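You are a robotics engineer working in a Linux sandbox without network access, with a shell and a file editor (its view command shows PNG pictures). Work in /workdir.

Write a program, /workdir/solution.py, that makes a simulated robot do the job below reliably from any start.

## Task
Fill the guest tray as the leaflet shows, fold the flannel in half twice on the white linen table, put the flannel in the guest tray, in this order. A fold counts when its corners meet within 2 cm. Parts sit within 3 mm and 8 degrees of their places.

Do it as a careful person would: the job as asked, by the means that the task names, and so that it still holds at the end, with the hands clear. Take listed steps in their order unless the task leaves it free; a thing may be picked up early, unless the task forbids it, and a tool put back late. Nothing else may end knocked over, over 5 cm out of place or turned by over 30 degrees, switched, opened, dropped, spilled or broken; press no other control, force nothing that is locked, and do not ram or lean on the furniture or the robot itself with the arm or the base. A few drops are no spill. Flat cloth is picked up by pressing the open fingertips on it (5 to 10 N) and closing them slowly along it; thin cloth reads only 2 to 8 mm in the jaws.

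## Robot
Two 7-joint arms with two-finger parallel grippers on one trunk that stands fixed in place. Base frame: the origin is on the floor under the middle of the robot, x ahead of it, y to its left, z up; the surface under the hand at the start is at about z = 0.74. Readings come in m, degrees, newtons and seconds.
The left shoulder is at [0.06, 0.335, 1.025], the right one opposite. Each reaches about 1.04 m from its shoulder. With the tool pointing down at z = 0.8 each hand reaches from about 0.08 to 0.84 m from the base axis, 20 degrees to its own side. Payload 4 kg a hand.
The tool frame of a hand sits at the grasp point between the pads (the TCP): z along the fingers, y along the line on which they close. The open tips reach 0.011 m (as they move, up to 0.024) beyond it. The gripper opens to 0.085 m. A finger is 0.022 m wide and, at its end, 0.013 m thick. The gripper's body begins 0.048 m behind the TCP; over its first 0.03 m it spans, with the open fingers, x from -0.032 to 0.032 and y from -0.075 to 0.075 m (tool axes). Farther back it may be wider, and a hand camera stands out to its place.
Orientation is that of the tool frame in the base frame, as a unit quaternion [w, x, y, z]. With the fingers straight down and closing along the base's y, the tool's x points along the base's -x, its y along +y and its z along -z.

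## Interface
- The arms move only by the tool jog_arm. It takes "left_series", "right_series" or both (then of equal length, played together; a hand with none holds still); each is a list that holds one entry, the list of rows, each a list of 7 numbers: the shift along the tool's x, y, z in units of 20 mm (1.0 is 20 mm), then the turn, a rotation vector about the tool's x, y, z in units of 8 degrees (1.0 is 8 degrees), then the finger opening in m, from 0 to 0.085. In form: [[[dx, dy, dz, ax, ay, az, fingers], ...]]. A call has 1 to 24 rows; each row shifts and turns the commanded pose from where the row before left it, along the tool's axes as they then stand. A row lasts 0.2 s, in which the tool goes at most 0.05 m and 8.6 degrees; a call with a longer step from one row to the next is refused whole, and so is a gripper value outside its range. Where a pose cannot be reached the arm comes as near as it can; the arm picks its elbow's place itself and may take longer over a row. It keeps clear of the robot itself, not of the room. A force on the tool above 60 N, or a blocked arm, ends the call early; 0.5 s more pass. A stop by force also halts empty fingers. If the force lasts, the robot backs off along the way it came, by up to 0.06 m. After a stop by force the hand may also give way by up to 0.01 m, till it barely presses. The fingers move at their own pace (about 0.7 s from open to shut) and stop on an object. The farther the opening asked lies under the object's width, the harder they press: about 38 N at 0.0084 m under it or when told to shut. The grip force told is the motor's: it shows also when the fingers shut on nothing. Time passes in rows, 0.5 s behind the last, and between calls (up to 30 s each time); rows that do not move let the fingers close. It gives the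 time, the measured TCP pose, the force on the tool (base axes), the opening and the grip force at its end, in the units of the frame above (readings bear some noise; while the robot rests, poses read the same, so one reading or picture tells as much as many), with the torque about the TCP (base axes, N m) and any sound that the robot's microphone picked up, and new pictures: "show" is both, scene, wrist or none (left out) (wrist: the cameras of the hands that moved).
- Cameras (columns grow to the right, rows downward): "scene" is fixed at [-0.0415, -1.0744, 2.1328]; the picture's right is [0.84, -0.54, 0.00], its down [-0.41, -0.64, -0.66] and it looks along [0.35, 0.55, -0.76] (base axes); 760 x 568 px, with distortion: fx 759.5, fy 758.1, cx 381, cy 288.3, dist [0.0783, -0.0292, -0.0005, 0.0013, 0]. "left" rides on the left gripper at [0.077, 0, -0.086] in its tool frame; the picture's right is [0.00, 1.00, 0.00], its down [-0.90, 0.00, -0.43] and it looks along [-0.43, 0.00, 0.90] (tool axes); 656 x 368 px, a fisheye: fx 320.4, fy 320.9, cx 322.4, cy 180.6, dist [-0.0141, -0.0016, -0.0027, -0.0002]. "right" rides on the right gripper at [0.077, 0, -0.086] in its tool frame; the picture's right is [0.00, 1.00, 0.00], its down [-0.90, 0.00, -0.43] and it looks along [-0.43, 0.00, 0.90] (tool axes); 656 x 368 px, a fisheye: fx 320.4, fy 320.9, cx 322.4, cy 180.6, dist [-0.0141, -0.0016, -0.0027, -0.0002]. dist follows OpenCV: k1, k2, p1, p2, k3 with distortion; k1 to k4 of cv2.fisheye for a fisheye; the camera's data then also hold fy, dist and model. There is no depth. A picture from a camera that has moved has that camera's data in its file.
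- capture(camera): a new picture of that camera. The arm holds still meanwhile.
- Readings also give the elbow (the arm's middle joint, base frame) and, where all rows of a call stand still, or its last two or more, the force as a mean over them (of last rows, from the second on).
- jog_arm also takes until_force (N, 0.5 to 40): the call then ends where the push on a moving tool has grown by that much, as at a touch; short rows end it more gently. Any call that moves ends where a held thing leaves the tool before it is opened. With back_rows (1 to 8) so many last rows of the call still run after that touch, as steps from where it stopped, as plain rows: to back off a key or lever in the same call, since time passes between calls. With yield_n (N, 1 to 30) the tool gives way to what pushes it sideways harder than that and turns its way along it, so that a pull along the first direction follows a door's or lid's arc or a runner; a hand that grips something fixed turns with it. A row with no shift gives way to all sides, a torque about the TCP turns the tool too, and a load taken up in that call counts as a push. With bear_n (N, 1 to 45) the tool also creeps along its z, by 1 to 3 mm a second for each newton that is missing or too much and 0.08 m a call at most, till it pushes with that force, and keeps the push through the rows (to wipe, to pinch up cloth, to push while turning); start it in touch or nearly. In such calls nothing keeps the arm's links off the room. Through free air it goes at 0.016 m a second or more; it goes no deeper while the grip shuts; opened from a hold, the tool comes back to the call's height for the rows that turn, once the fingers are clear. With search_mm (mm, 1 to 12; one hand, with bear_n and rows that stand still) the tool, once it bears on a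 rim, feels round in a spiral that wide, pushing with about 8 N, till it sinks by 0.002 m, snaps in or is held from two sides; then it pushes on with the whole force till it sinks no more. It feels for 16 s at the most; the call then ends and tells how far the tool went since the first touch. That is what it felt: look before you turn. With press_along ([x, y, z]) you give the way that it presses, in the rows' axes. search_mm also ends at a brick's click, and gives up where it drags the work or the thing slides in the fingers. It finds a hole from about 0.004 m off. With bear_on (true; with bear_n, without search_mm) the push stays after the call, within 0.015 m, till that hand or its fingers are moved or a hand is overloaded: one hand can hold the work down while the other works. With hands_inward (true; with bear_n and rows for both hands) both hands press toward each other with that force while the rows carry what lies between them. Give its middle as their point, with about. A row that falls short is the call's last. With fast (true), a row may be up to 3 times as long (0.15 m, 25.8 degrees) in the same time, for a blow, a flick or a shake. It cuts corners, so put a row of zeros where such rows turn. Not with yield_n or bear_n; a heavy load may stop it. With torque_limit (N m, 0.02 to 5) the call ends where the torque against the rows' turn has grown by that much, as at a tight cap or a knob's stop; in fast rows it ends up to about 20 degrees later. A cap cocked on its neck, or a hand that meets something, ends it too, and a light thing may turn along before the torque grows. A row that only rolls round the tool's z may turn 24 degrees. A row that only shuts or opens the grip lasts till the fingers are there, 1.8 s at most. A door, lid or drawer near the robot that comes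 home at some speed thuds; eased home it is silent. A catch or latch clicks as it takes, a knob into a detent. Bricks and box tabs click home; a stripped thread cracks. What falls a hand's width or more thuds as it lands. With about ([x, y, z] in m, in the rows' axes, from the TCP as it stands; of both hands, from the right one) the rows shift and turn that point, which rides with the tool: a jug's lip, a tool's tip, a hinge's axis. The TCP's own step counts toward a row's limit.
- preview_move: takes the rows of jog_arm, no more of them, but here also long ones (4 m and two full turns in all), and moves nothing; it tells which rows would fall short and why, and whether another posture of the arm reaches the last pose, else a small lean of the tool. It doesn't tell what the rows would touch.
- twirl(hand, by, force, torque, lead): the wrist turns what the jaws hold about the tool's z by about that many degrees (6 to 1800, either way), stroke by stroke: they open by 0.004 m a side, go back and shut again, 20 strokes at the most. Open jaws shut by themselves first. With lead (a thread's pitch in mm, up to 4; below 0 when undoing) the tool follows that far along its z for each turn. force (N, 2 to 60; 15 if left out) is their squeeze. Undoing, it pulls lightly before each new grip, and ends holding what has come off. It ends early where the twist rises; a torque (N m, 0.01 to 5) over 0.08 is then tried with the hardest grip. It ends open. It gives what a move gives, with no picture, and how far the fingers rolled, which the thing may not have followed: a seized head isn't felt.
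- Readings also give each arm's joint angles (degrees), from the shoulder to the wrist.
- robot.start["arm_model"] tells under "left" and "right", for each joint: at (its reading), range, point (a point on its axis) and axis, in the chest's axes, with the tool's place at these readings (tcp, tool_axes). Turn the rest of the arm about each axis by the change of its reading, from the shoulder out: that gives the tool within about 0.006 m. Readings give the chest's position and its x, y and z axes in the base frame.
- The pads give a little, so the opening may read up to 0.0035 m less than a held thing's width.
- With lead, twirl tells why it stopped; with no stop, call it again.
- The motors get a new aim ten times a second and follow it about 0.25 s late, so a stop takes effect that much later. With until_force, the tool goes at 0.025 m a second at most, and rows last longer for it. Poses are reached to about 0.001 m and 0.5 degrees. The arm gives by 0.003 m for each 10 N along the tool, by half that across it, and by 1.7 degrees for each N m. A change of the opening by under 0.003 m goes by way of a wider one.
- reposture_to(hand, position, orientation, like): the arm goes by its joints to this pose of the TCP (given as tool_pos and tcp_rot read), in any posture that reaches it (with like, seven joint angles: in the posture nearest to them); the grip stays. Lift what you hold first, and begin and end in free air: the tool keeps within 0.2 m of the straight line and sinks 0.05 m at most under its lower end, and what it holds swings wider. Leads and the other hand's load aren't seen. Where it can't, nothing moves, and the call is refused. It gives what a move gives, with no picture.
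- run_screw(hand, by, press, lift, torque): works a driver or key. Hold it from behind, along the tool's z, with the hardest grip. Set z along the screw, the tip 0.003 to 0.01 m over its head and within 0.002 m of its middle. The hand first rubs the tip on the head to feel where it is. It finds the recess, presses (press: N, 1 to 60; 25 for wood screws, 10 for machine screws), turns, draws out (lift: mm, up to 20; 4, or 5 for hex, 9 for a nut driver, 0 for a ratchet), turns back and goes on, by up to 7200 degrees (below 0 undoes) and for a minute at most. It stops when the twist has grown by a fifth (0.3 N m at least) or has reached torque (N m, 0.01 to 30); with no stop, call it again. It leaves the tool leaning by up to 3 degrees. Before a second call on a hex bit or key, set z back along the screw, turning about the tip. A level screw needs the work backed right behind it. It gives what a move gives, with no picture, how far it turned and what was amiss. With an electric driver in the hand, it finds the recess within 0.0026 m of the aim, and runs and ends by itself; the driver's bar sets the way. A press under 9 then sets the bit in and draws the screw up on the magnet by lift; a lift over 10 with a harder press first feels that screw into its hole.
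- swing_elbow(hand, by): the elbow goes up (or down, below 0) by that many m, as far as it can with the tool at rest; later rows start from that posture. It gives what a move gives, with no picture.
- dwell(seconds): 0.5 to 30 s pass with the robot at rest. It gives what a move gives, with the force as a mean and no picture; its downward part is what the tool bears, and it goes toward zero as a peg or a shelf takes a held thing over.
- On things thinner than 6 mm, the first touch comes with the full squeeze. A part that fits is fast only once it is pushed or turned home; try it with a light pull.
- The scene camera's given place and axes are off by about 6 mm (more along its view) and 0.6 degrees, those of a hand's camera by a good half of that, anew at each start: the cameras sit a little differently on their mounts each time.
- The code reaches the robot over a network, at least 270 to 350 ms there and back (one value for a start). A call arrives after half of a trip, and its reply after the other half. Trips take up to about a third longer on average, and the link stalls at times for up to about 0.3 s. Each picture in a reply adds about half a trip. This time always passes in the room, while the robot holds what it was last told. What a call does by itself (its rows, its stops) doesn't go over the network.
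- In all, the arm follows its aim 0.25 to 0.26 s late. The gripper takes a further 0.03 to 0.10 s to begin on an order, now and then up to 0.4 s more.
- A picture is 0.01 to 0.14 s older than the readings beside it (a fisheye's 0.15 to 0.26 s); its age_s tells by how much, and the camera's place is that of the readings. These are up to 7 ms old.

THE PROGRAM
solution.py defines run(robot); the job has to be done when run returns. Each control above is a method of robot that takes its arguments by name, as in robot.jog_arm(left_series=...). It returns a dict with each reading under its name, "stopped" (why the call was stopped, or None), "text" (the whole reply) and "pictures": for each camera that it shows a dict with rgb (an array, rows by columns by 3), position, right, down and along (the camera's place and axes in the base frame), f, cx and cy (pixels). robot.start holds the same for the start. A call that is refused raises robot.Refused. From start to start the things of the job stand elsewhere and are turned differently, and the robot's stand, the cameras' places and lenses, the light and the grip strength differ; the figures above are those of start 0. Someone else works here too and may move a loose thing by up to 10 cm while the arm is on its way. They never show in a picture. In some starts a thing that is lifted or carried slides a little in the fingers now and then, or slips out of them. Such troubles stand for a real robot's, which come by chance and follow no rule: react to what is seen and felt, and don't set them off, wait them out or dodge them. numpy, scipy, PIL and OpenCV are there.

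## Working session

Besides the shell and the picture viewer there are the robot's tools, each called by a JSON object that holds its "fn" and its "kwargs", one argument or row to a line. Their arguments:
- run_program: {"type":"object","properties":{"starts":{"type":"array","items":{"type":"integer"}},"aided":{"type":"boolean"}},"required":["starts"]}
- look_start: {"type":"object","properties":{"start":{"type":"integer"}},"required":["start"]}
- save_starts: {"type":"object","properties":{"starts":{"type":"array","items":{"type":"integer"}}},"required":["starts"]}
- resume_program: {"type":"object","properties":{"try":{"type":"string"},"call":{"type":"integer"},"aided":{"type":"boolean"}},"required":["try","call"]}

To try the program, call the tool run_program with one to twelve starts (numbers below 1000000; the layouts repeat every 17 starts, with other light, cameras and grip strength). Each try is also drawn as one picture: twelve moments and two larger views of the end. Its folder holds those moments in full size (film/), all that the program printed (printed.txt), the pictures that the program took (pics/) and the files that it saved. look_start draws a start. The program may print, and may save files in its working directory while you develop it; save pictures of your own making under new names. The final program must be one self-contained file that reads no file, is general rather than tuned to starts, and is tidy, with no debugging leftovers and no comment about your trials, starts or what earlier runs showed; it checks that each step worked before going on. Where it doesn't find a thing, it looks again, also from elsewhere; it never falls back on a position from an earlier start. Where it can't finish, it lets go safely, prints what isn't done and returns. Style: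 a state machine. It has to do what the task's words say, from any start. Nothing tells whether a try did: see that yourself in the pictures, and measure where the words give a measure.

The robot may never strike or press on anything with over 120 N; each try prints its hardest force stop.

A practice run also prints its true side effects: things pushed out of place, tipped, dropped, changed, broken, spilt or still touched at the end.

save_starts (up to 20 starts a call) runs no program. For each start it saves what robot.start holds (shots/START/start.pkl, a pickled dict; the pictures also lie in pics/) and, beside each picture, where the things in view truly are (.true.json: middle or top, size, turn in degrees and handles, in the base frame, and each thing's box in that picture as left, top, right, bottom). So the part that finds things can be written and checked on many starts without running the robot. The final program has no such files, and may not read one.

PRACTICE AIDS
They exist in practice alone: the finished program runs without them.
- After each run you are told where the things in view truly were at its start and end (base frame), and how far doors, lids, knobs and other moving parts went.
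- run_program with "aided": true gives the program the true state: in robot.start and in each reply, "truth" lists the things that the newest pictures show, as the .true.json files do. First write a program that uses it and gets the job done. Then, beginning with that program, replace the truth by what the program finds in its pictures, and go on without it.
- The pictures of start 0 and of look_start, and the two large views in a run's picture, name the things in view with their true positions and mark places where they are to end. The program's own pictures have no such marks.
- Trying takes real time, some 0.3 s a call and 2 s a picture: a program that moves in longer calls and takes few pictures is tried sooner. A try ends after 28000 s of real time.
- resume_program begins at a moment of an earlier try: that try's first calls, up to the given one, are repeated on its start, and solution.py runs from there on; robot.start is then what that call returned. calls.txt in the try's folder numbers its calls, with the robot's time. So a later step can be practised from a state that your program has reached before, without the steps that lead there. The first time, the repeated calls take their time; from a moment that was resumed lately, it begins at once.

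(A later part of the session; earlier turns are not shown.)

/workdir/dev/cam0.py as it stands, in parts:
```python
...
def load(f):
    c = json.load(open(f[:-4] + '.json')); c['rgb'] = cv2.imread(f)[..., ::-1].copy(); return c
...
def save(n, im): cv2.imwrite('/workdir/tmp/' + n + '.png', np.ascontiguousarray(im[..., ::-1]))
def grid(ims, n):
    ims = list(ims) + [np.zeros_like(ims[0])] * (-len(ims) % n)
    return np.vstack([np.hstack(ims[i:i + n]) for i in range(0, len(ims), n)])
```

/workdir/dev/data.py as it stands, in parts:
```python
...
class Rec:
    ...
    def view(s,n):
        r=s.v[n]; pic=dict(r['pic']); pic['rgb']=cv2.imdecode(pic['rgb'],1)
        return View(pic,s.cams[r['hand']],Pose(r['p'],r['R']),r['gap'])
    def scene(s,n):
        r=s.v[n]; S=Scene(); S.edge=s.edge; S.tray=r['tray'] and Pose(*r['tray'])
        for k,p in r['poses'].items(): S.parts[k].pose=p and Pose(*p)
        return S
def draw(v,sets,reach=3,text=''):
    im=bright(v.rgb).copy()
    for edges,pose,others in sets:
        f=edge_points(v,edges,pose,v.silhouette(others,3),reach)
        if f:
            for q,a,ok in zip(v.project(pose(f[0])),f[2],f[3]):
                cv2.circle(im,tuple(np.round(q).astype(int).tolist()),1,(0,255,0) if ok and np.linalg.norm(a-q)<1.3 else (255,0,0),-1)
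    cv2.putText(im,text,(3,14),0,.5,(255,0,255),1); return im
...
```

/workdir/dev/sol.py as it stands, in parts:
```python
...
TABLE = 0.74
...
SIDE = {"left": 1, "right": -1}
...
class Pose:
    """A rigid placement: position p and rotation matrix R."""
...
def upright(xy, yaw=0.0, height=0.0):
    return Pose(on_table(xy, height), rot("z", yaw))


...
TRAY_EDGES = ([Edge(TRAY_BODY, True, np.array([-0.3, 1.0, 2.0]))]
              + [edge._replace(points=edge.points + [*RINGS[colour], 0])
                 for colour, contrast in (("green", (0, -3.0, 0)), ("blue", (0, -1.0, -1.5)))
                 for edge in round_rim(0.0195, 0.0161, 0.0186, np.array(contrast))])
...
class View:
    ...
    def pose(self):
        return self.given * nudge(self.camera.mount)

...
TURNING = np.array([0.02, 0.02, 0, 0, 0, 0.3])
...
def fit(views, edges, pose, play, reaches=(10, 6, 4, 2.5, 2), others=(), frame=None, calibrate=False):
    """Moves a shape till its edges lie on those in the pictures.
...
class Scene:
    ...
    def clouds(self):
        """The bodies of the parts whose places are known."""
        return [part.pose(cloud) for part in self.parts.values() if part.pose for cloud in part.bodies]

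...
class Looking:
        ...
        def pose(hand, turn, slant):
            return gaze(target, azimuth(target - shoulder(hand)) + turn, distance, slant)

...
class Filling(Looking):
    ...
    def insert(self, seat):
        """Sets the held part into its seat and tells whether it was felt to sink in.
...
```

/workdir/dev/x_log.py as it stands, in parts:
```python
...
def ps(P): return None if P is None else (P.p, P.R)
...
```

```bash
cd /workdir && cat dev/p3_view.py dev/p4_fit.py; cat dev/data.py
```

```text
# ---------------------------------------------------------------------------
# Pictures
# ---------------------------------------------------------------------------

# Hue, its spread, the least saturation and the greatest brightness.
COLOURS = {"wood": (61, 6.5, 0.3, 2.0), "yellow": (76, 8.5, 0.42, 2.0), "orange": (53.5, 6.5, 0.4, 2.0),
           "brown": (45, 10, 0.16, 0.55), "pink": (26, 16, 0.12, 2.0), "green": (156, 22, 0.14, 2.0),
           "teal": (-151, 14, 0.3, 2.0), "blue": (-115, 16, 0.2, 2.0)}


def gaze(target, facing, distance, slant=0.0):
    """The tool pose whose camera looks at `target`; `slant` swings the look towards `facing`."""
    R = pointing(facing, np.degrees(np.arcsin(-CAMERA_AXIS[0])) + slant)
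    return Pose(np.asarray(target) - R @ (distance * CAMERA_AXIS + CAMERA), R)


class Camera:
    """What is learnt about one hand camera: how it sits on its mount, and its colour cast."""

    def __init__(self):
        self.mount = np.zeros(6)
        self.white = None


def nudge(step):
    """The small motion given by a shift and a rotation vector."""
    return Pose(step[:3], Rotation.from_rotvec(step[3:]).as_matrix())


class Sheet:
    """A raster on the table: rows run along x, columns along y."""

    def __init__(self, low, high, cell):
        self.low, self.cell = np.array(low[:2]), cell
        self.xy = np.stack(np.meshgrid(*(np.arange(a, b, cell) for a, b in zip(low[:2], high[:2])), indexing="ij"), -1)

    def points(self, height):
        return np.dstack([self.xy, np.full(self.xy.shape[:2], TABLE + height)])

    def lay(self, views, image_of, height):
        """The views' images as they fall on the plane at `height`, averaged, and where any is seen."""
        total, count = np.zeros((2, *self.xy.shape[:2]), np.float32)
        for view in views:
            pixels = view.project(self.points(height))
            seen = view.sees(pixels)
            total += seen * view.sample(image_of(view).astype(np.float32), pixels)
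            count += seen
        return total / np.maximum(count, 1), count > 0

    def stencil(self, prism, yaw, reach):
        """The distance from the prism's side for the cells around a middle one."""
        ticks = np.arange(-int(reach / self.cell), int(reach / self.cell) + 1) * self.cell
        return distance_to_side(prism, np.stack(np.meshgrid(ticks, ticks, indexing="ij"), -1) @ rot("z", yaw)[:2, :2])


class View:
    """One picture of a hand camera."""

    def __init__(self, picture, camera, tool, opening):
        self.rgb, self.camera, self.tool = np.asarray(picture["rgb"]), camera, tool
        # The place that comes with the picture is offset against the tool's reading, which the hand goes by.
        self.given = Pose(tool(CAMERA), np.array([picture[k] for k in ("right", "down", "along")]).T)
        self.focal = np.array([picture["f"], picture["fy"]])
        self.centre = np.array([picture["cx"], picture["cy"]])
        self.warp = np.r_[np.asarray(picture["dist"])[::-1], 1.0]
        self.opening = opening
        self.clear = self.clear_of_hand()
        self.tones = self.balanced()

    @property
    def pose(self):
        return self.given * nudge(self.camera.mount)

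    def project(self, points, mount=None):
        pose = self.pose if mount is None else self.given * nudge(mount)
        local = pose.inverse()(points)
        radius = np.hypot(local[..., 0], local[..., 1]) + 1e-12
        angle = np.arctan2(radius, local[..., 2])
        bent = angle * np.polyval(self.warp, np.minimum(angle, 1.3) ** 2)
        return local[..., :2] * (bent / radius)[..., None] * self.focal + self.centre

    def silhouette(self, clouds, grow=0):
        """The pixels covered by convex clouds of points."""
        mask = np.zeros(self.rgb.shape[:2], np.uint8)
        for cloud in clouds:
            cv2.fillConvexPoly(mask, cv2.convexHull(np.round(self.project(cloud)).astype(np.int32)), 1)
        return cv2.dilate(mask, np.ones((2 * grow + 1,) * 2, np.uint8)) > 0

    def clear_of_hand(self):
        """The pixels that show the room rather than the hand or the lens's rim."""
        y, tip = self.opening / 2, tip_reach(self.opening)
        clouds = [self.tool(list(product(*box))) for box in hand_boxes(self.opening)[:6]]
        clouds.append(self.tool(list(product((-0.02, 0.02), (-0.035, 0.035), (-0.052, -0.07)))))
        for side in (-1, 1):
            link = [(x, side * at, z) for x in (-0.019, 0.019) for at, z in
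                    ((y, tip - 0.044), (y + 0.014, tip - 0.044), (0.006, -0.077), (0.02, -0.077))]
            clouds.append(self.tool(link))
        rows, columns = np.indices(self.rgb.shape[:2])
        inside = np.hypot(columns - self.centre[0], rows - self.centre[1]) < 315
        inside[:3] = inside[-3:] = False
        return inside & ~self.silhouette(clouds, 4 if self.camera.mount.any() else 14)

    def balanced(self):
        """Brightness, red against green and yellow against blue, with the table's white as (1, 0, 0)."""
        smooth = cv2.GaussianBlur(self.rgb.astype(np.float32), (0, 0), 0.7)
        if self.camera.white is None:
            pixels = self.project(Sheet((0.45, -0.5), (0.78, 0.6), 0.01).points(0.0))
            colours = self.sample(smooth, pixels[self.sees(pixels)])
            white = np.median(colours[colours[:, 2] >= np.percentile(colours[:, 2], 70)], axis=0)
            self.camera.white = white / white.mean()
        red, green, blue = cv2.split(smooth / self.camera.white)
        level = max(10.0, np.percentile(np.maximum(red, green)[self.clear], 75))
        return np.dstack([(red + green + blue) / 3, red - green, (red + green) / 2 - blue]) / np.float32(level)

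    @cached_property
    def colours(self):
        """Hue, saturation and brightness of each pixel."""
        light, reddish, yellowish = cv2.split(cv2.GaussianBlur(self.tones, (0, 0), 1.0))
        return np.degrees(np.arctan2(yellowish, reddish)), np.hypot(reddish, yellowish) / (light + 0.04), light

    def coloured(self, name):
        """The pixels that have the named colour."""
        hue, saturation, light = self.colours
        if name == "white":
            return (saturation < 0.15) & (light > 0.3)
        middle, spread, least, brightest = COLOURS[name]
        return (np.abs(wrap(hue - middle)) < spread) & (saturation > least) & (light < brightest)

    def sample(self, image, pixels):
        flat = pixels.reshape(-1, 2).astype(np.float32)
        padded = np.resize(flat, (-(-len(flat) // 1024), 1024, 2))
        values = cv2.remap(image, padded[..., 0], padded[..., 1], cv2.INTER_LINEAR)
        return values.reshape(-1, *image.shape[2:])[:len(flat)].reshape(pixels.shape[:-1] + image.shape[2:])

    def sees(self, pixels, mask=None):
        return self.sample((self.clear if mask is None else mask).astype(np.uint8), pixels) > 0


# ---------------------------------------------------------------------------
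# Fitting shapes to pictures
# ---------------------------------------------------------------------------

TONE_WEIGHTS = np.array([0.5, 3.0, 2.0])
FAINTEST_EDGE = 0.025
# How far a shape is expected to be off: shift along and turn about its x, y and z (radians).
SLIDING = np.array([0.02, 0.02, 0, 0, 0, 0])
TURNING = np.array([0.02, 0.02, 0, 0, 0, 0.3])
RISING = np.array([0, 0, 0.01, 0, 0, 0])
TIPPING = np.array([0, 0, 0.01, 0.3, 0.3, 0])
MOUNT_PLAY = np.array([0.005, 0.005, 0.005, 0.01, 0.01, 0.01])

# `share` of the `count` points of the shape's edges that are in view lie on edges of the pictures.
Match = namedtuple("Match", "pose share count")


def contour(view, edge, pose):
    """Points along an edge as the view sees it, and the same a little farther along."""
    line = edge.points
    if edge.solid:
        rays = unit(view.pose.inverse()(pose(line)))
        ahead = unit(rays.mean(0))
        across = unit(np.cross(ahead, (0.1, 1.0, 0.0)))
        flat = rays @ np.array([across, np.cross(ahead, across)]).T / np.maximum(rays @ ahead, 0.02)[:, None]
        line = line[cv2.convexHull(flat.astype(np.float32), returnPoints=False)[:, 0]]
    line = np.vstack([line, line[:1]])
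    along = np.r_[0, np.cumsum(np.linalg.norm(np.diff(view.project(pose(line)), axis=0), axis=1))]
    at = np.linspace(0, along[-1], max(12, int(along[-1] / 3)), endpoint=False)
    return [np.array([np.interp((at + ahead) % along[-1], along, c) for c in line.T]).T for ahead in (0, -2, 2)]


def edge_points(view, edges, pose, hidden, reach):
    """Looks for a shape's edges within `reach` pixels of where they should be.

    Gives the shape's points that are in view, their normals in the picture, the places
    found for them, and whether an edge was found there.
    """
    found = []
    for index, edge in enumerate(edges):
        if not edge.solid and pose.inverse()(view.pose.p)[2] < edge.points[0, 2] + 0.04:
            continue
        points, before, after = contour(view, edge, pose)
        pixels = view.project(pose(points))
        normals = unit(view.project(pose(after)) - view.project(pose(before)))[:, ::-1] * [1, -1]
        normals *= np.sign(np.sum(normals * (pixels - pixels.mean(0))))
        free = view.clear & ~view.silhouette([pose(e.points) for e in edges[index + 1:] if e.solid]) & ~hidden
        keep = view.sees(pixels + 2 * normals, free) & view.sees(pixels - 2 * normals, free)
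        if not keep.any():
            continue
        points, pixels, normals = points[keep], pixels[keep], normals[keep]
        steps = np.arange(-reach - 1.5, reach + 1.6, 0.5)
        probes = pixels[:, None] + steps[:, None] * normals[:, None]
        profile = view.sample(view.tones, probes)
        slope = profile[:, :-4] - profile[:, 4:]
        strength = np.linalg.norm(slope * TONE_WEIGHTS, axis=-1) if edge.contrast is None else slope @ edge.contrast
        strength, steps = strength * view.sees(probes, free)[:, 2:-2], steps[2:-2]
        best = 1 + np.argmax((strength * np.exp(-0.5 * (steps / reach) ** 2))[:, 1:-1], axis=1)
        low, peak, high = (strength[np.arange(len(best)), best + k] for k in (-1, 0, 1))
        offset = steps[best] + 0.5 * np.clip(0.5 * (high - low) / np.maximum(2 * peak - low - high, 1e-6), -1, 1)
        found.append((points, normals, pixels + offset[:, None] * normals,
                      (peak > FAINTEST_EDGE) & (peak > 0.97 * np.maximum(low, high))))
    return [np.concatenate(column) for column in zip(*found)]


def fit(views, edges, pose, play, reaches=(10, 6, 4, 2.5, 2), others=(), frame=None, calibrate=False):
    """Moves a shape till its edges lie on those in the pictures.

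    `play` counts along the axes of `frame`, else the shape's own.  `others` are clouds
    that may hide it.  With `calibrate` the cameras' mounts are fitted as well.
    """
    frame = frame or pose
    inner = frame.inverse() * pose
    cameras = list({view.camera: None for view in views}) if calibrate else []
    scale = np.concatenate([play] + [MOUNT_PLAY] * len(cameras))
    free = np.flatnonzero(scale)
    state = np.concatenate([np.zeros(6)] + [camera.mount for camera in cameras])
    hidden = [view.silhouette(others, 3) for view in views]

    def misses(state):
        moved = frame * nudge(state[:6]) * inner
        mounts = dict(zip(cameras, state[6:].reshape(-1, 6)))
        return np.concatenate([np.sum((view.project(moved(points), mounts.get(view.camera)) - aims) * normals, axis=1)
                               for view, (points, normals, aims, _) in sightings])

    for reach in reaches:
        sightings = [(view, edge_points(view, edges, pose, mask, reach)) for view, mask in zip(views, hidden)]
        sightings = [(view, found) for view, found in sightings if found]
        if not sightings:
            return Match(pose, 0.0, 0)
        valid = np.concatenate([found[3] for _, found in sightings])
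        miss = misses(state)
        slopes = np.array([misses(state + 1e-3 * scale * (np.arange(len(state)) == i)) - miss for i in free]).T * 1e3
        step = np.zeros(len(free))
        for _ in range(4):
            weights = valid / (1 + ((miss + slopes @ step) / max(0.5, reach / 4)) ** 2)
            step = -np.linalg.solve(slopes.T * weights @ slopes + np.eye(len(free)),
                                    slopes.T * weights @ miss + state[free] / scale[free])
        state[free] += step * scale[free]
        pose = frame * nudge(state[:6]) * inner
        for camera, mount in zip(cameras, state[6:].reshape(-1, 6)):
            camera.mount = mount.copy()
    return Match(pose, float(np.mean(valid & (np.abs(misses(state)) < 1.3))), len(valid))


# ---------------------------------------------------------------------------
# Finding the table's edge, the tray and the parts
# ---------------------------------------------------------------------------

WORKSPACE = ((0.28, -0.78), (1.06, 0.8))


def peaks(sheet, evidence, kernels, count):
    """The poses at which a kernel (given for each yaw) fits the evidence best, with their scores."""
    scores = np.array([cv2.filter2D(evidence, -1, kernel.astype(np.float32), borderType=cv2.BORDER_CONSTANT)
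                       for kernel in kernels.values()])
    best, found = scores.max(0), []
    for _ in range(count):
        cell = np.unravel_index(np.argmax(best), best.shape)
        found.append((upright(sheet.xy[cell], list(kernels)[np.argmax(scores[:, cell[0], cell[1]])]), best[cell]))
        best = np.where(np.linalg.norm(sheet.xy - sheet.xy[cell], axis=-1) < 0.03, -np.inf, best)
    return found


def balance(positive, negative):
    return positive / positive.sum() - negative / negative.sum()


def spot_tray(views):
    """Where the tray seems to be, if anywhere; its green and blue rings tell which way round it stands."""
    def redness(pose):
        rings = [pose(circle(0.024, TRAY_DECK) + (*RINGS[colour], 0)) for colour in ("green", "blue")]
        tones = np.vstack([view.tones[view.silhouette(rings) & view.clear] for view in views])
        return np.percentile(tones[:, 1] / (tones[:, 0] + 0.04), 10) if len(tones) else np.inf

    sheet = Sheet(*WORKSPACE, 0.005)
    wood, _ = sheet.lay(views, lambda view: view.coloured("wood"), 0.02)
    stencils = {yaw: sheet.stencil(TRAY_PRISMS[0][1], yaw, 0.23) for yaw in range(-90, 90, 3)}
    (pose, score), = peaks(sheet, wood, {yaw: balance((d < 0) & (d > -0.04), (d > 0) & (d < 0.02))
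                                         for yaw, d in stencils.items()}, 1)
    return min(pose, pose * Pose(R=rot("z", 180)), key=redness) if score > 0.35 else None


def spot_part(views, part, rest, height, region, others):
    """Poses within the region in which the part may rest at `height`, turned by `rest` about its x."""
    sheet, turn = Sheet(*region, 0.002), rot("x", rest)
    half = np.ptp(part.bodies[0] @ turn.T, axis=0) / 2
    prism = Prism(*half[:2], 0.004 if rest % 180 else part.prisms[0].corner, 0.0)
    stencils = {yaw: sheet.stencil(prism, yaw, 0.07) for yaw in (range(-90, 90, 10) if part.oblong or rest % 180 else [0])}
    level = part.resting((0, 0), turn, height)(part.middle)[2] - TABLE
    if not part.white:
        kernels = {yaw: balance(d < 0, (d > 0.012) & (d < 0.025)) for yaw, d in stencils.items()}
    elif rest:
        kernels = {yaw: balance(np.abs(d + 0.004) < 0.003, np.abs(d - 0.005) < 0.003) for yaw, d in stencils.items()}
    else:
        level += half[2]
        kernels = {yaw: balance(np.abs(d + 0.002) < 0.002, np.abs(np.abs(d + 0.002) - 0.008) < 0.003)
                   for yaw, d in stencils.items()}

    def traces(view):
        image = white_ridges(view, 41 if rest else 11) if part.white else view.coloured(part.colours[0])
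        return image * ~view.silhouette(others, 3)

    spots = peaks(sheet, sheet.lay(views, traces, level)[0], kernels, 6 if part.white else 3)
    return [part.resting(spot.p, spot.R @ rot("z", flip) @ turn, height) for spot, score in spots
            if score > 0.1 for flip in ((0, 180) if rest % 180 else (0,))]


def white_ridges(view, width):
    """How clearly each pixel lies on something white that is less than `width` pixels wide."""
    light = view.tones[..., 0]
    lines = cv2.morphologyEx(light, cv2.MORPH_TOPHAT, cv2.getStructuringElement(cv2.MORPH_ELLIPSE, (width, width)))
    return np.clip(lines / (0.12 * light + 0.01), 0, 1) * (view.colours[1] < 0.12) * (light > 0.55)


def colour_share(views, part, pose, others):
    """How much of the part's place in the pictures has its colour: the least share for any body that shows."""
    bodies, shares = [pose(cloud) for cloud in part.bodies], []
    for index, colour in enumerate(part.colours):
        places = [view.silhouette([bodies[index]]) & view.clear & ~view.silhouette(bodies[index + 1:] + list(others))
                  for view in views]
        good = sum(np.sum(place & view.coloured(colour)) for view, place in zip(views, places))
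        shares += [good / np.sum(places)] if np.sum(places) > 40 else []
    return min(shares, default=0.0)


def confirm(views, part, pose, others=(), play=0.0):
    """Fits the part near `pose`, at the same height and lean unless `play` frees them; None if it isn't there."""
    play = play + (TURNING if part.oblong or pose.lean > 1 else SLIDING)
    reaches = (14, 10, 7, 4, 2.5, 2) if play[2] else (10, 6, 4, 2.5, 2)
    match = fit(views, part.edges_at(pose), pose, play, reaches, others, Pose(pose(part.middle)))
    colour = colour_share(views, part, match.pose, others)
    convincing = match.count >= 20 and colour > 0.12 and match.share > (0.55 if part.white else 0.6 - 0.45 * colour)
    return match if convincing else None


def find_table_edge(views):
    """The x of the table's near edge."""
    sheet = Sheet((0.26, -0.5), (0.52, 0.6), 0.001)
    places = []
    for view in views:
        light, seen = sheet.lay([view], lambda view: view.tones[..., 0], 0.0)
        rise = (light[4:] - light[:-4]) * cv2.erode(seen.astype(np.uint8), np.ones((9, 9), np.uint8))[2:-2]
        places += list(sheet.xy[2 + np.argmax(rise, axis=0), 0, 0][rise.max(0) > 0.15])
    return float(np.median(places)) if len(places) > 100 else None
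import sys,glob,pickle,time; sys.path.insert(0,'/workdir/dev')
from cam0 import truth, save, grid
from sol import *
NAMES={'green bottle':'small lotion bottle','blue bottle':'small conditioner bottle','orange bottle':'small shampoo bottle','jar':'cotton pad jar','lid':'jar lid','tumbler':'rinsing tumbler','dish':'guest soap dish','soap':'guest soap'}
def views(i, run='02[12]', cams=None):
    log=pickle.load(open(glob.glob(f'/workdir/runs/{run}_start{i}/views.pkl')[0],'rb'))
    cams=cams or {h:Camera() for h in SIDE}
    return {(e['tag'],e['hand'][0]):View(e['pic'],cams[e['hand']],Pose(e['p'],e['R']),e['gap']) for e in log},cams
def true_tray(i):
    t=truth(i%17)['guest tray']; return upright(t['centre'],t['yaw']+90)
def true_part(i,name):
    t=truth(i%17)[NAMES[name]]; return upright(t['centre'],t['yaw'])
def bright(im): return np.clip(im*min(3,215/np.percentile(im,95)),0,255).astype(np.uint8)
def calibrated(i):
    p,R,cs=pickle.load(open('/workdir/tmp/calib.pkl','rb'))[i]; cams={h:Camera() for h in SIDE}
    for h in cams: cams[h].mount,cams[h].white=cs[h]
    return views(i,cams=cams)[0],cams,Pose(p,R)
def overlay(v,edges,pose,half=40,zoom=3,centre=None,reach=3,others=()):
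    c=v.project(pose(edges[0].points.mean(0)) if centre is None else centre)
    im=cv2.resize(cv2.getRectSubPix(bright(v.rgb),(2*half,2*half),tuple(map(float,c))),None,fx=zoom,fy=zoom,interpolation=cv2.INTER_CUBIC)
    f=edge_points(v,edges,pose,v.silhouette(others,3),reach)
    if f:
        to=lambda q:tuple(np.round((q-c+half)*zoom-.5).astype(int).tolist())
        for q,a,ok in zip(v.project(pose(f[0])),f[2],f[3]):
            cv2.circle(im,to(q),1,(255,0,0),-1)
            if ok: cv2.circle(im,to(a),0,(0,255,0),-1)
    return im
class Rec:
    def __init__(s,run,start):
        s.dir=sorted(glob.glob(f'/workdir/runs/{run}*_start{start}'))[-1]; d=pickle.load(open(s.dir+'/rec.pkl','rb')); s.d=d; s.v=d['views']; s.edge=d['edge']
        s.cams={h:Camera() for h in SIDE}
        for h in SIDE: s.cams[h].mount,s.cams[h].white=d['cams'][h]
    def view(s,n):
        r=s.v[n]; pic=dict(r['pic']); pic['rgb']=cv2.imdecode(pic['rgb'],1)
        return View(pic,s.cams[r['hand']],Pose(r['p'],r['R']),r['gap'])
    def scene(s,n):
        r=s.v[n]; S=Scene(); S.edge=s.edge; S.tray=r['tray'] and Pose(*r['tray'])
        for k,p in r['poses'].items(): S.parts[k].pose=p and Pose(*p)
        return S
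def draw(v,sets,reach=3,text=''):
    im=bright(v.rgb).copy()
    for edges,pose,others in sets:
        f=edge_points(v,edges,pose,v.silhouette(others,3),reach)
        if f:
            for q,a,ok in zip(v.project(pose(f[0])),f[2],f[3]):
                cv2.circle(im,tuple(np.round(q).astype(int).tolist()),1,(0,255,0) if ok and np.linalg.norm(a-q)<1.3 else (255,0,0),-1)
    cv2.putText(im,text,(3,14),0,.5,(255,0,255),1); return im
def recal(R):
    for h in SIDE:
        vs=[R.view(n) for n in range(11) if R.v[n]['hand']==h]
        m=fit(vs,TRAY_EDGES,Pose(*R.v[12]['tray']),TURNING+[0,0,.002,0,0,0],(6,4,3,2,2),calibrate=True)
    return R
```

```bash
cd /workdir && cat > tmp/t.py <<'EOF'
import sys; sys.path.insert(0,'dev')
from data import *
R=Rec('059',171)
print({h:np.round(c.mount*[1e3,1e3,1e3,57,57,57],2) for h,c in R.cams.items()})
ims=[]
for n in (40,41,46,47,48,49):
    v=R.view(n); S=R.scene(n)
    m=fit([v],TRAY_EDGES,S.tray,TURNING,(8,4,2.5,2),S.clouds())
    ims.append(draw(v,[(TRAY_EDGES,m.pose,S.clouds())],text='%d %.2f'%(n,m.share)))
save(grid(ims,2),'tmp/a.png')
EOF
python3 tmp/t.py
```

```text
{'left': array([ 3.66,  0.33, -0.77,  0.2 ,  0.21, -0.17]), 'right': array([ 0.69,  1.19,  2.5 , -0.12,  0.35, -0.28])}Traceback (most recent call last):
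  File "/workdir/tmp/t.py", line 10, in <module>
    save(grid(ims,2),'tmp/a.png')
    ~~~~^^^^^^^^^^^^^^^^^^^^^^^^^
  File "/workdir/dev/cam0.py", line 40, in save
    def save(n, im): cv2.imwrite('/workdir/tmp/' + n + '.png', np.ascontiguousarray(im[..., ::-1]))
                                 ~~~~~~~~~~~~~~~~^~~
numpy._core._exceptions._UFuncNoLoopError: ufunc 'add' did not contain a loop with signature matching types (dtype('<U13'), dtype('uint8')) -> None
```

View /workdir/tmp/a.png

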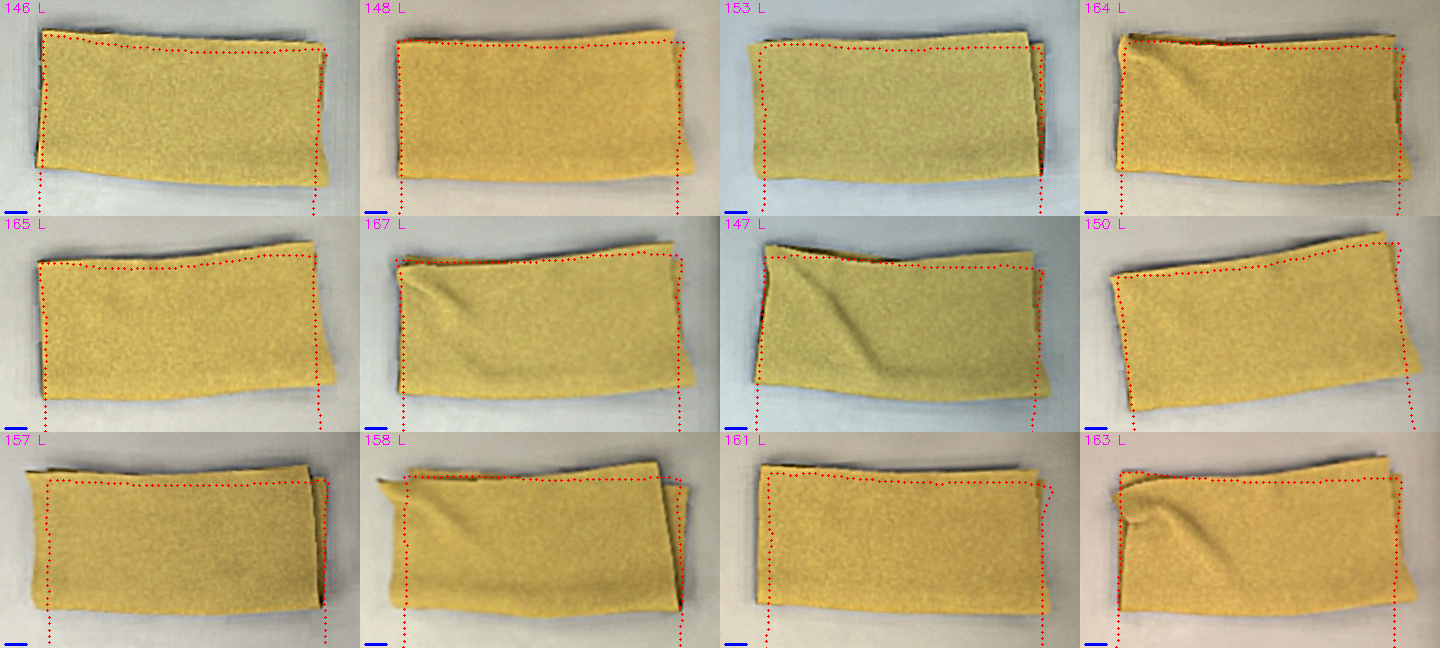

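```bash
cd /workdir && sed -i "s#save(grid(ims,2),'tmp/a.png')#save('a',grid(ims,2))#" tmp/t.py && python3 tmp/t.py
```

```text
{'left': array([ 3.66,  0.33, -0.77,  0.2 ,  0.21, -0.17]), 'right': array([ 0.69,  1.19,  2.5 , -0.12,  0.35, -0.28])}
```

View /workdir/tmp/a.png

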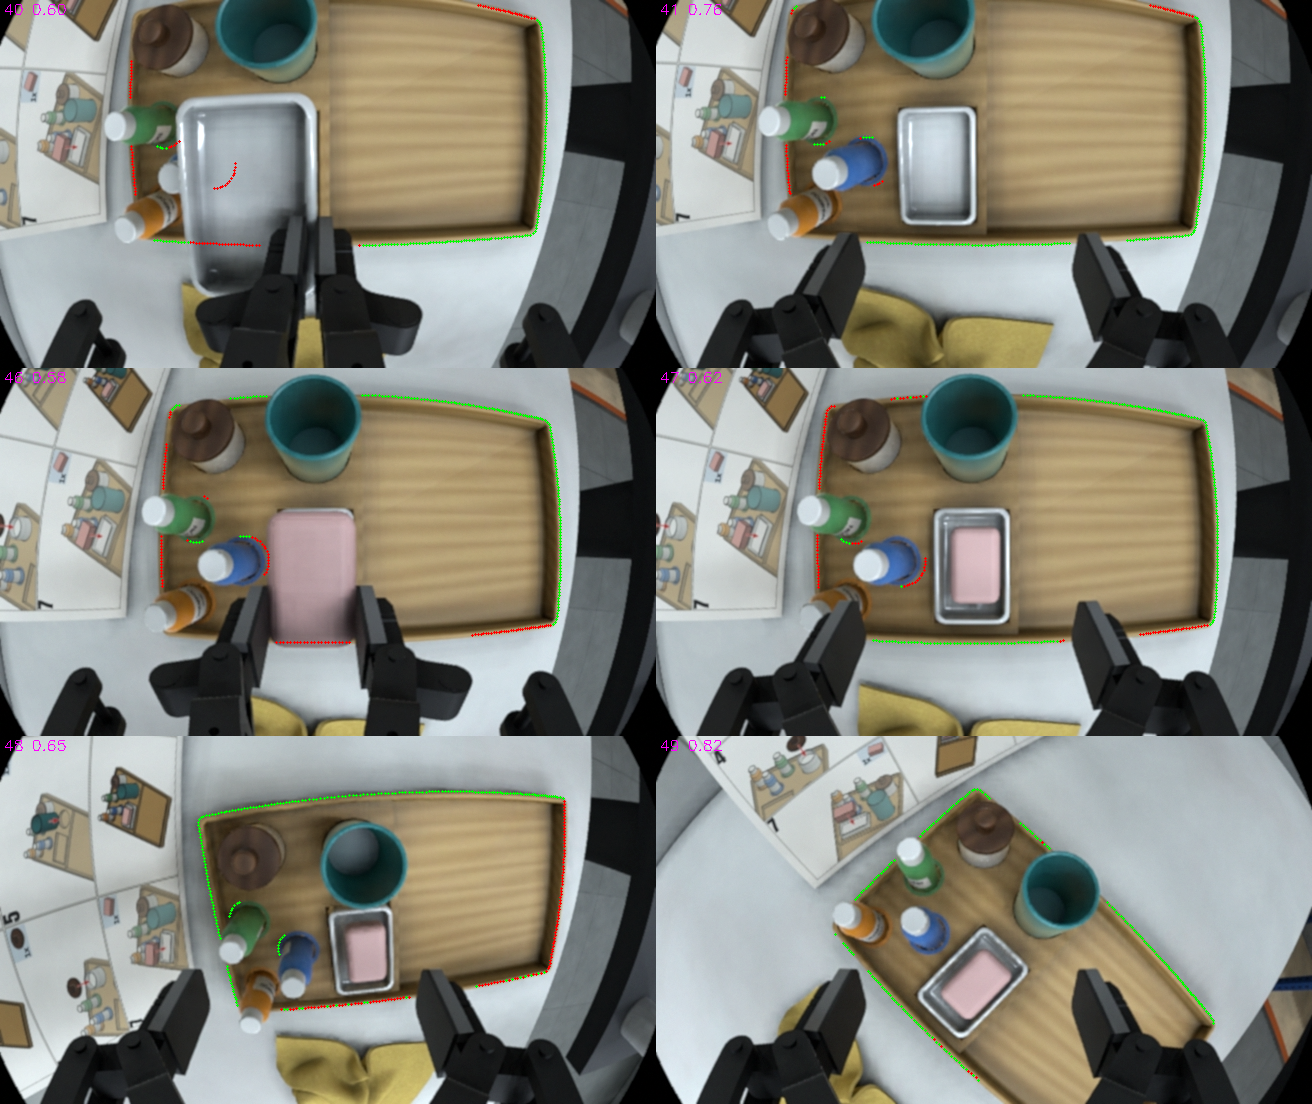

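```bash
cd /workdir && cat > tmp/t.py <<'EOF'
import re,glob,pickle,numpy as np
rows=[]
for d in sorted(glob.glob('runs/05[2789]_start*')):
    t=open(d+'/log.txt').read()
    f=re.findall(r'fit survey tray .*? share (\S+) n \d+ d \[(\S+) (\S+) (\S+)\]',t)
    if len(f)<2: continue
    l,r=np.array(f[-2],float),np.array(f[-1],float)
    # first pinch tip heights (spread), per hand
    tips={h:[float(x) for x in re.findall(r'pinch %s gap \S+ tip \[\S+ \S+ (\S+)\]'%h,t)][:2] for h in ('left','right')}
    rec=pickle.load(open(d+'/rec.pkl','rb')); v=rec['views']
    import sys; sys.path.insert(0,'dev')
    off={}
    for h in ('left','right'):
        e=next(e for e in v if e['hand']==h); off[h]=(np.array(e['pic']['position'])-(e['p']+e['R']@[.077,0,-.086]))*1e3
    sh=[float(x) for x in re.findall(r'fit check_tray tray \S+ share (\S+)',t)]
    print(d[5:], 'L z %.1f R z %.1f dxy %s'%(l[3],r[3],np.round(l[1:3]-r[1:3],1)),'tips',tips['left'][1:],tips['right'][1:],'offL',np.round(off['left'],1),'offR',np.round(off['right'],1))
EOF
python3 tmp/t.py
```

```text
052_start18 L z -0.4 R z 0.4 dxy [ 0.1 -0.4] tips [] [] offL [ 0.3 -1.9  0.4] offR [-0.  -1.5  0.3]
052_start19 L z -0.1 R z -0.1 dxy [-0.2 -0.2] tips [745.5] [744.5] offL [ 0.7 -1.1  0.5] offR [ 0.6 -1.  -0.2]
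052_start20 L z -0.6 R z -0.4 dxy [-0.3 -0.3] tips [746.0] [745.0] offL [-2.2  1.2  0.5] offR [-1.3  0.1 -0.1]
052_start22 L z -0.3 R z -0.1 dxy [-0.2  0. ] tips [743.5] [745.6] offL [-1.6  1.1  0.5] offR [-1.6 -0.2  0.2]
052_start23 L z -0.1 R z -0.1 dxy [ 0.2 -0.1] tips [745.8] [742.9] offL [ 0.2 -2.1  0.8] offR [ 0.5 -1.8  0.2]
052_start25 L z 0.0 R z -0.1 dxy [ 0.4 -0.1] tips [746.3] [745.3] offL [ 1.4 -1.2  0.6] offR [ 1.1 -0.8  0.2]
052_start26 L z -0.3 R z -0.2 dxy [0. 0.] tips [745.8] [746.6] offL [ 0.1 -1.9  0.6] offR [ 0.4 -1.5 -0.1]
052_start28 L z -0.1 R z -0.2 dxy [0.2 0.1] tips [] [] offL [ 0.4 -1.4  0.6] offR [ 0.9 -1.4  0.3]
052_start30 L z -0.7 R z 1.2 dxy [-0.4  0.1] tips [752.0] [749.3] offL [ 0.4 -2.   0.8] offR [ 0.6 -1.7  0.3]
052_start32 L z -0.3 R z -0.9 dxy [ 0.1 -0.6] tips [745.8] [743.0] offL [-1.9 -1.8  0.8] offR [-0.7 -1.7  0.2]
052_start33 L z -0.1 R z -0.1 dxy [0.2 0.3] tips [745.9] [745.1] offL [1.4 2.  0.7] offR [0.5 1.1 0.2]
052_start38 L z -0.5 R z -0.3 dxy [ 0.1 -0.5] tips [] [] offL [2.1 1.4 0.9] offR [1.  0.9 0. ]
057_start119 L z -1.0 R z 0.6 dxy [ 0.1 -0.2] tips [743.3] [745.0] offL [-1.5 -1.   0.5] offR [-0.9 -1.1 -0. ]
057_start123 L z 0.2 R z -0.1 dxy [-0.1  0.5] tips [745.2] [745.0] offL [ 0.6 -1.6  0.8] offR [ 0.7 -0.9  0.2]
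057_start124 L z -0.8 R z 0.3 dxy [ 0.  -0.2] tips [742.6] [745.8] offL [ 0.1 -2.4  0.7] offR [ 0.5 -1.9  0.2]
057_start127 L z -0.6 R z -0.3 dxy [ 0.2 -0.9] tips [746.2] [744.8] offL [-1.6 -0.8  0.6] offR [-1.1 -1.2  0.3]
057_start129 L z -0.8 R z 0.4 dxy [0.2 0.2] tips [743.7] [745.0] offL [ 0.9 -1.3  0.3] offR [ 0.6 -1.2  0.2]
057_start130 L z 0.2 R z -0.2 dxy [ 0.2 -0.2] tips [743.3] [745.7] offL [-2.   1.2  0.8] offR [-1.5  0.   0.4]
057_start131 L z 0.2 R z -0.6 dxy [-0.1  0.1] tips [744.2] [745.6] offL [-1.2 -1.8  0.6] offR [-0.  -1.7  0.1]
057_start133 L z 0.1 R z 0.1 dxy [-0.1 -0.2] tips [745.5] [745.3] offL [-0.1 -1.8  0.7] offR [-0.2 -1.5  0.1]
057_start136 L z 0.0 R z -0.5 dxy [-0.1  0. ] tips [743.3] [745.0] offL [ 0.8 -1.3  0.7] offR [ 1.  -1.3  0.3]
057_start140 L z -1.0 R z 0.2 dxy [-0.2  0.3] tips [745.3] [745.1] offL [-0.9  2.4  0.8] offR [-0.8  1.2  0.2]
057_start141 L z 0.4 R z 0.2 dxy [-0.1  0. ] tips [743.1] [745.6] offL [1.6 1.  0.7] offR [ 0.7  0.7 -0. ]
057_start144 L z -0.5 R z -0.2 dxy [ 0.2 -0.6] tips [745.8] [744.9] offL [1.8 0.9 0.6] offR [ 0.9  0.7 -0.1]
058_start146 L z -0.2 R z 0.1 dxy [-0.1  0. ] tips [742.8] [745.1] offL [-1.1  1.5  0.5] offR [-0.7  0.5  0.3]
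058_start147 L z -0.4 R z 0.3 dxy [0.6 0.2] tips [743.6] [744.9] offL [-1.7 -0.5  0.7] offR [-1.1 -1.2 -0. ]
058_start148 L z -0.6 R z 0.1 dxy [ 0.5 -0.2] tips [743.8] [744.9] offL [-1.2 -1.5  0.6] offR [-0.7 -1.5  0.3]
058_start150 L z 0.1 R z 0.7 dxy [-0.2  0.2] tips [745.6] [745.1] offL [-1.9 -0.5  0.6] offR [-0.8 -1.5  0.4]
058_start153 L z -0.3 R z 0.3 dxy [0.  0.1] tips [744.2] [745.9] offL [1.5 1.4 0.5] offR [ 0.6  0.8 -0.2]
058_start157 L z -0.3 R z -0.7 dxy [ 0.2 -1. ] tips [744.6] [745.5] offL [-1.3 -0.7  0.7] offR [-0.3 -1.3  0.1]
058_start158 L z -0.4 R z -0.7 dxy [0.1 0.2] tips [743.2] [744.9] offL [-2.   1.7  0.7] offR [-1.3  0.4  0.2]
058_start161 L z -0.4 R z -0.0 dxy [ 0.1 -0.1] tips [744.5] [746.6] offL [-1.9  1.2  0.8] offR [-1.5  0.3  0.1]
058_start163 L z -1.2 R z 0.2 dxy [0.1 0.6] tips [743.9] [744.8] offL [-1.7  1.9  0.7] offR [-1.5  0.5  0.4]
058_start164 L z -0.7 R z -0.1 dxy [0. 0.] tips [743.5] [745.5] offL [-0.9 -2.   0.5] offR [-0.4 -1.8  0.5]
058_start165 L z -0.8 R z 0.8 dxy [0.3 0.1] tips [744.4] [745.3] offL [ 1.6 -1.6  0.8] offR [ 1.  -1.2  0.1]
058_start167 L z -0.5 R z -0.2 dxy [-0.2 -0.1] tips [744.9] [745.0] offL [-0.1 -2.1  0.7] offR [ 0.  -1.7  0.2]
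059_start170 L z -0.0 R z 0.4 dxy [ 0.  -0.4] tips [744.1] [745.7] offL [1.4 0.  0.4] offR [ 0.9 -0.   0.3]
059_start171 L z -0.7 R z -2.3 dxy [ 0.  -0.1] tips [] [] offL [1.7 2.1 0.8] offR [0.3 1.3 0.2]
059_start172 L z -0.3 R z 0.0 dxy [ 0.1 -0.2] tips [746.0] [743.1] offL [ 0.8 -2.   0.9] offR [ 1.3 -1.5 -0. ]
059_start173 L z -0.4 R z 0.7 dxy [-0.1  0.1] tips [745.7] [743.5] offL [ 1.  -1.5  0.9] offR [ 0.7 -0.8 -0.1]
059_start174 L z -0.1 R z -0.5 dxy [-0.1  0.3] tips [744.6] [745.3] offL [-0.5  1.8  0.6] offR [-0.9  0.6  0.1]
059_start176 L z 0.4 R z 0.0 dxy [-0.1  0.2] tips [745.2] [742.4] offL [ 1.7 -0.9  0.5] offR [ 1.4 -0.3  0.2]
059_start177 L z 0.4 R z -0.6 dxy [-0.3 -0.1] tips [745.9] [744.4] offL [-0.1  2.8  1.1] offR [-0.6  1.3  0. ]
059_start179 L z -0.3 R z 0.1 dxy [0.  0.2] tips [745.9] [745.6] offL [-1.9 -1.2  0.8] offR [-0.9 -1.   0.2]
059_start183 L z -0.4 R z -1.2 dxy [-0.5 -0.4] tips [745.5] [744.3] offL [ 0.4 -2.6  0.9] offR [ 0.8 -1.3  0.4]
059_start184 L z -0.4 R z 0.2 dxy [-0.1 -0.2] tips [746.0] [745.0] offL [1.5 1.9 0.7] offR [0.8 0.7 0.2]
059_start185 L z -0.5 R z -0.1 dxy [-0.1  0.8] tips [745.2] [744.1] offL [1.5 1.  0.6] offR [1.  0.5 0.3]
059_start186 L z -0.2 R z -0.1 dxy [-0.1  0. ] tips [745.7] [743.7] offL [-1.3  1.2  0.5] offR [-1.3 -0.2  0.2]
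```

```bash
cd /workdir && cat > tmp/t.py <<'EOF'
import sys; sys.path.insert(0,'dev')
from data import *
from multiprocessing import Pool
def one(a):
    run,st=a; R=Rec(run,st); out=[]
    tray0=Pose(*R.v[11]['tray'])
    for mode in ('free','fixed','joint'):
        tray=tray0
        if mode=='fixed':
            for h in SIDE:
                vs=[R.view(n) for n in range(11) if R.v[n]['hand']==h]
                tray=fit(vs,TRAY_EDGES,upright(tray0.p,tray0.yaw),TURNING,(8,5,3,2,2),calibrate=True).pose
        if mode=='joint':
            tray=fit([R.view(n) for n in range(11)],TRAY_EDGES,upright(tray0.p,tray0.yaw),TURNING,(8,5,3,2,2),calibrate=True).pose
        sh={h:[] for h in SIDE}; ps={h:[] for h in SIDE}; errs=[]
        for n,r in enumerate(R.v):
            if n>10 and r['state'] in('place','inspect') and r['tag'].startswith(('place','<listcomp>','look_from')) and r['gap']>.08 and n<60:
                v=R.view(n); S=R.scene(n); m=fit([v],TRAY_EDGES,upright(S.tray.p,S.tray.yaw,tray.p[2]-TABLE),TURNING,(8,4,2.5,2),S.clouds())
                t=[x for x in r['truth'] if x.get('name')=='guest tray'] if r['truth'] else []
                if m.count>120: sh[r['hand']].append(m.share); ps[r['hand']].append((m.pose.p[:2]-tray.p[:2])*1e3)
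        P=np.array(ps['left']+ps['right'])
        out.append('%s L%.2f R%.2f sd%.2f'%(mode,np.mean(sh['left'] or [0]),np.mean(sh['right']),np.sqrt(np.mean(np.sum((P-P.mean(0))**2,1)))))
    return '%s %d '%(run,st)+' | '.join(out)
with Pool(2) as p:
    for s in p.imap(one,[('059',s) for s in (170,171,172,173,174,176,177,179,183,184,185,186)]+[('052',s) for s in (19,20,30,32,33)]): print(s)
EOF
python3 tmp/t.py
```

```text
059 170 free L0.99 R0.97 sd0.35 | fixed L1.00 R0.97 sd0.33 | joint L1.00 R0.97 sd0.28
059 171 free L0.74 R0.95 sd1.09 | fixed L0.98 R0.95 sd0.61 | joint L0.99 R0.95 sd0.52
059 172 free L0.00 R0.96 sd0.26 | fixed L0.00 R0.96 sd0.25 | joint L0.00 R0.96 sd0.25
059 173 free L0.75 R0.94 sd0.39 | fixed L0.91 R0.94 sd0.38 | joint L0.91 R0.94 sd0.52
059 174 free L0.99 R0.97 sd0.37 | fixed L1.00 R0.97 sd0.39 | joint L1.00 R0.97 sd0.34
059 176 free L0.00 R0.98 sd0.30 | fixed L0.00 R0.98 sd0.30 | joint L0.00 R0.98 sd0.32
059 177 free L0.97 R0.96 sd0.40 | fixed L0.99 R0.96 sd0.28 | joint L0.99 R0.96 sd0.25
059 179 free L0.97 R0.97 sd0.58 | fixed L0.99 R0.97 sd0.54 | joint L1.00 R0.97 sd0.47
059 183 free L0.99 R0.98 sd0.43 | fixed L1.00 R0.98 sd0.44 | joint L1.00 R0.98 sd0.40
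059 184 free L0.97 R0.98 sd0.37 | fixed L0.99 R0.97 sd0.29 | joint L0.99 R0.97 sd0.31
059 185 free L0.99 R0.96 sd0.60 | fixed L0.99 R0.96 sd0.61 | joint L1.00 R0.95 sd0.51
059 186 free L0.95 R0.96 sd0.34 | fixed L0.94 R0.96 sd0.34 | joint L0.92 R0.96 sd0.31
052 19 free L0.00 R0.99 sd0.24 | fixed L0.00 R0.99 sd0.25 | joint L0.00 R0.99 sd0.24
052 20 free L0.94 R0.95 sd0.43 | fixed L0.93 R0.96 sd0.43 | joint L0.93 R0.95 sd0.46
052 30 free L0.59 R0.99 sd0.84 | fixed L0.99 R0.99 sd0.29 | joint L0.99 R0.99 sd0.27
052 32 free L0.99 R0.97 sd0.39 | fixed L0.99 R0.99 sd0.51 | joint L1.00 R0.99 sd0.37
052 33 free L0.93 R0.99 sd0.27 | fixed L0.93 R0.99 sd0.29 | joint L0.94 R0.99 sd0.25
```

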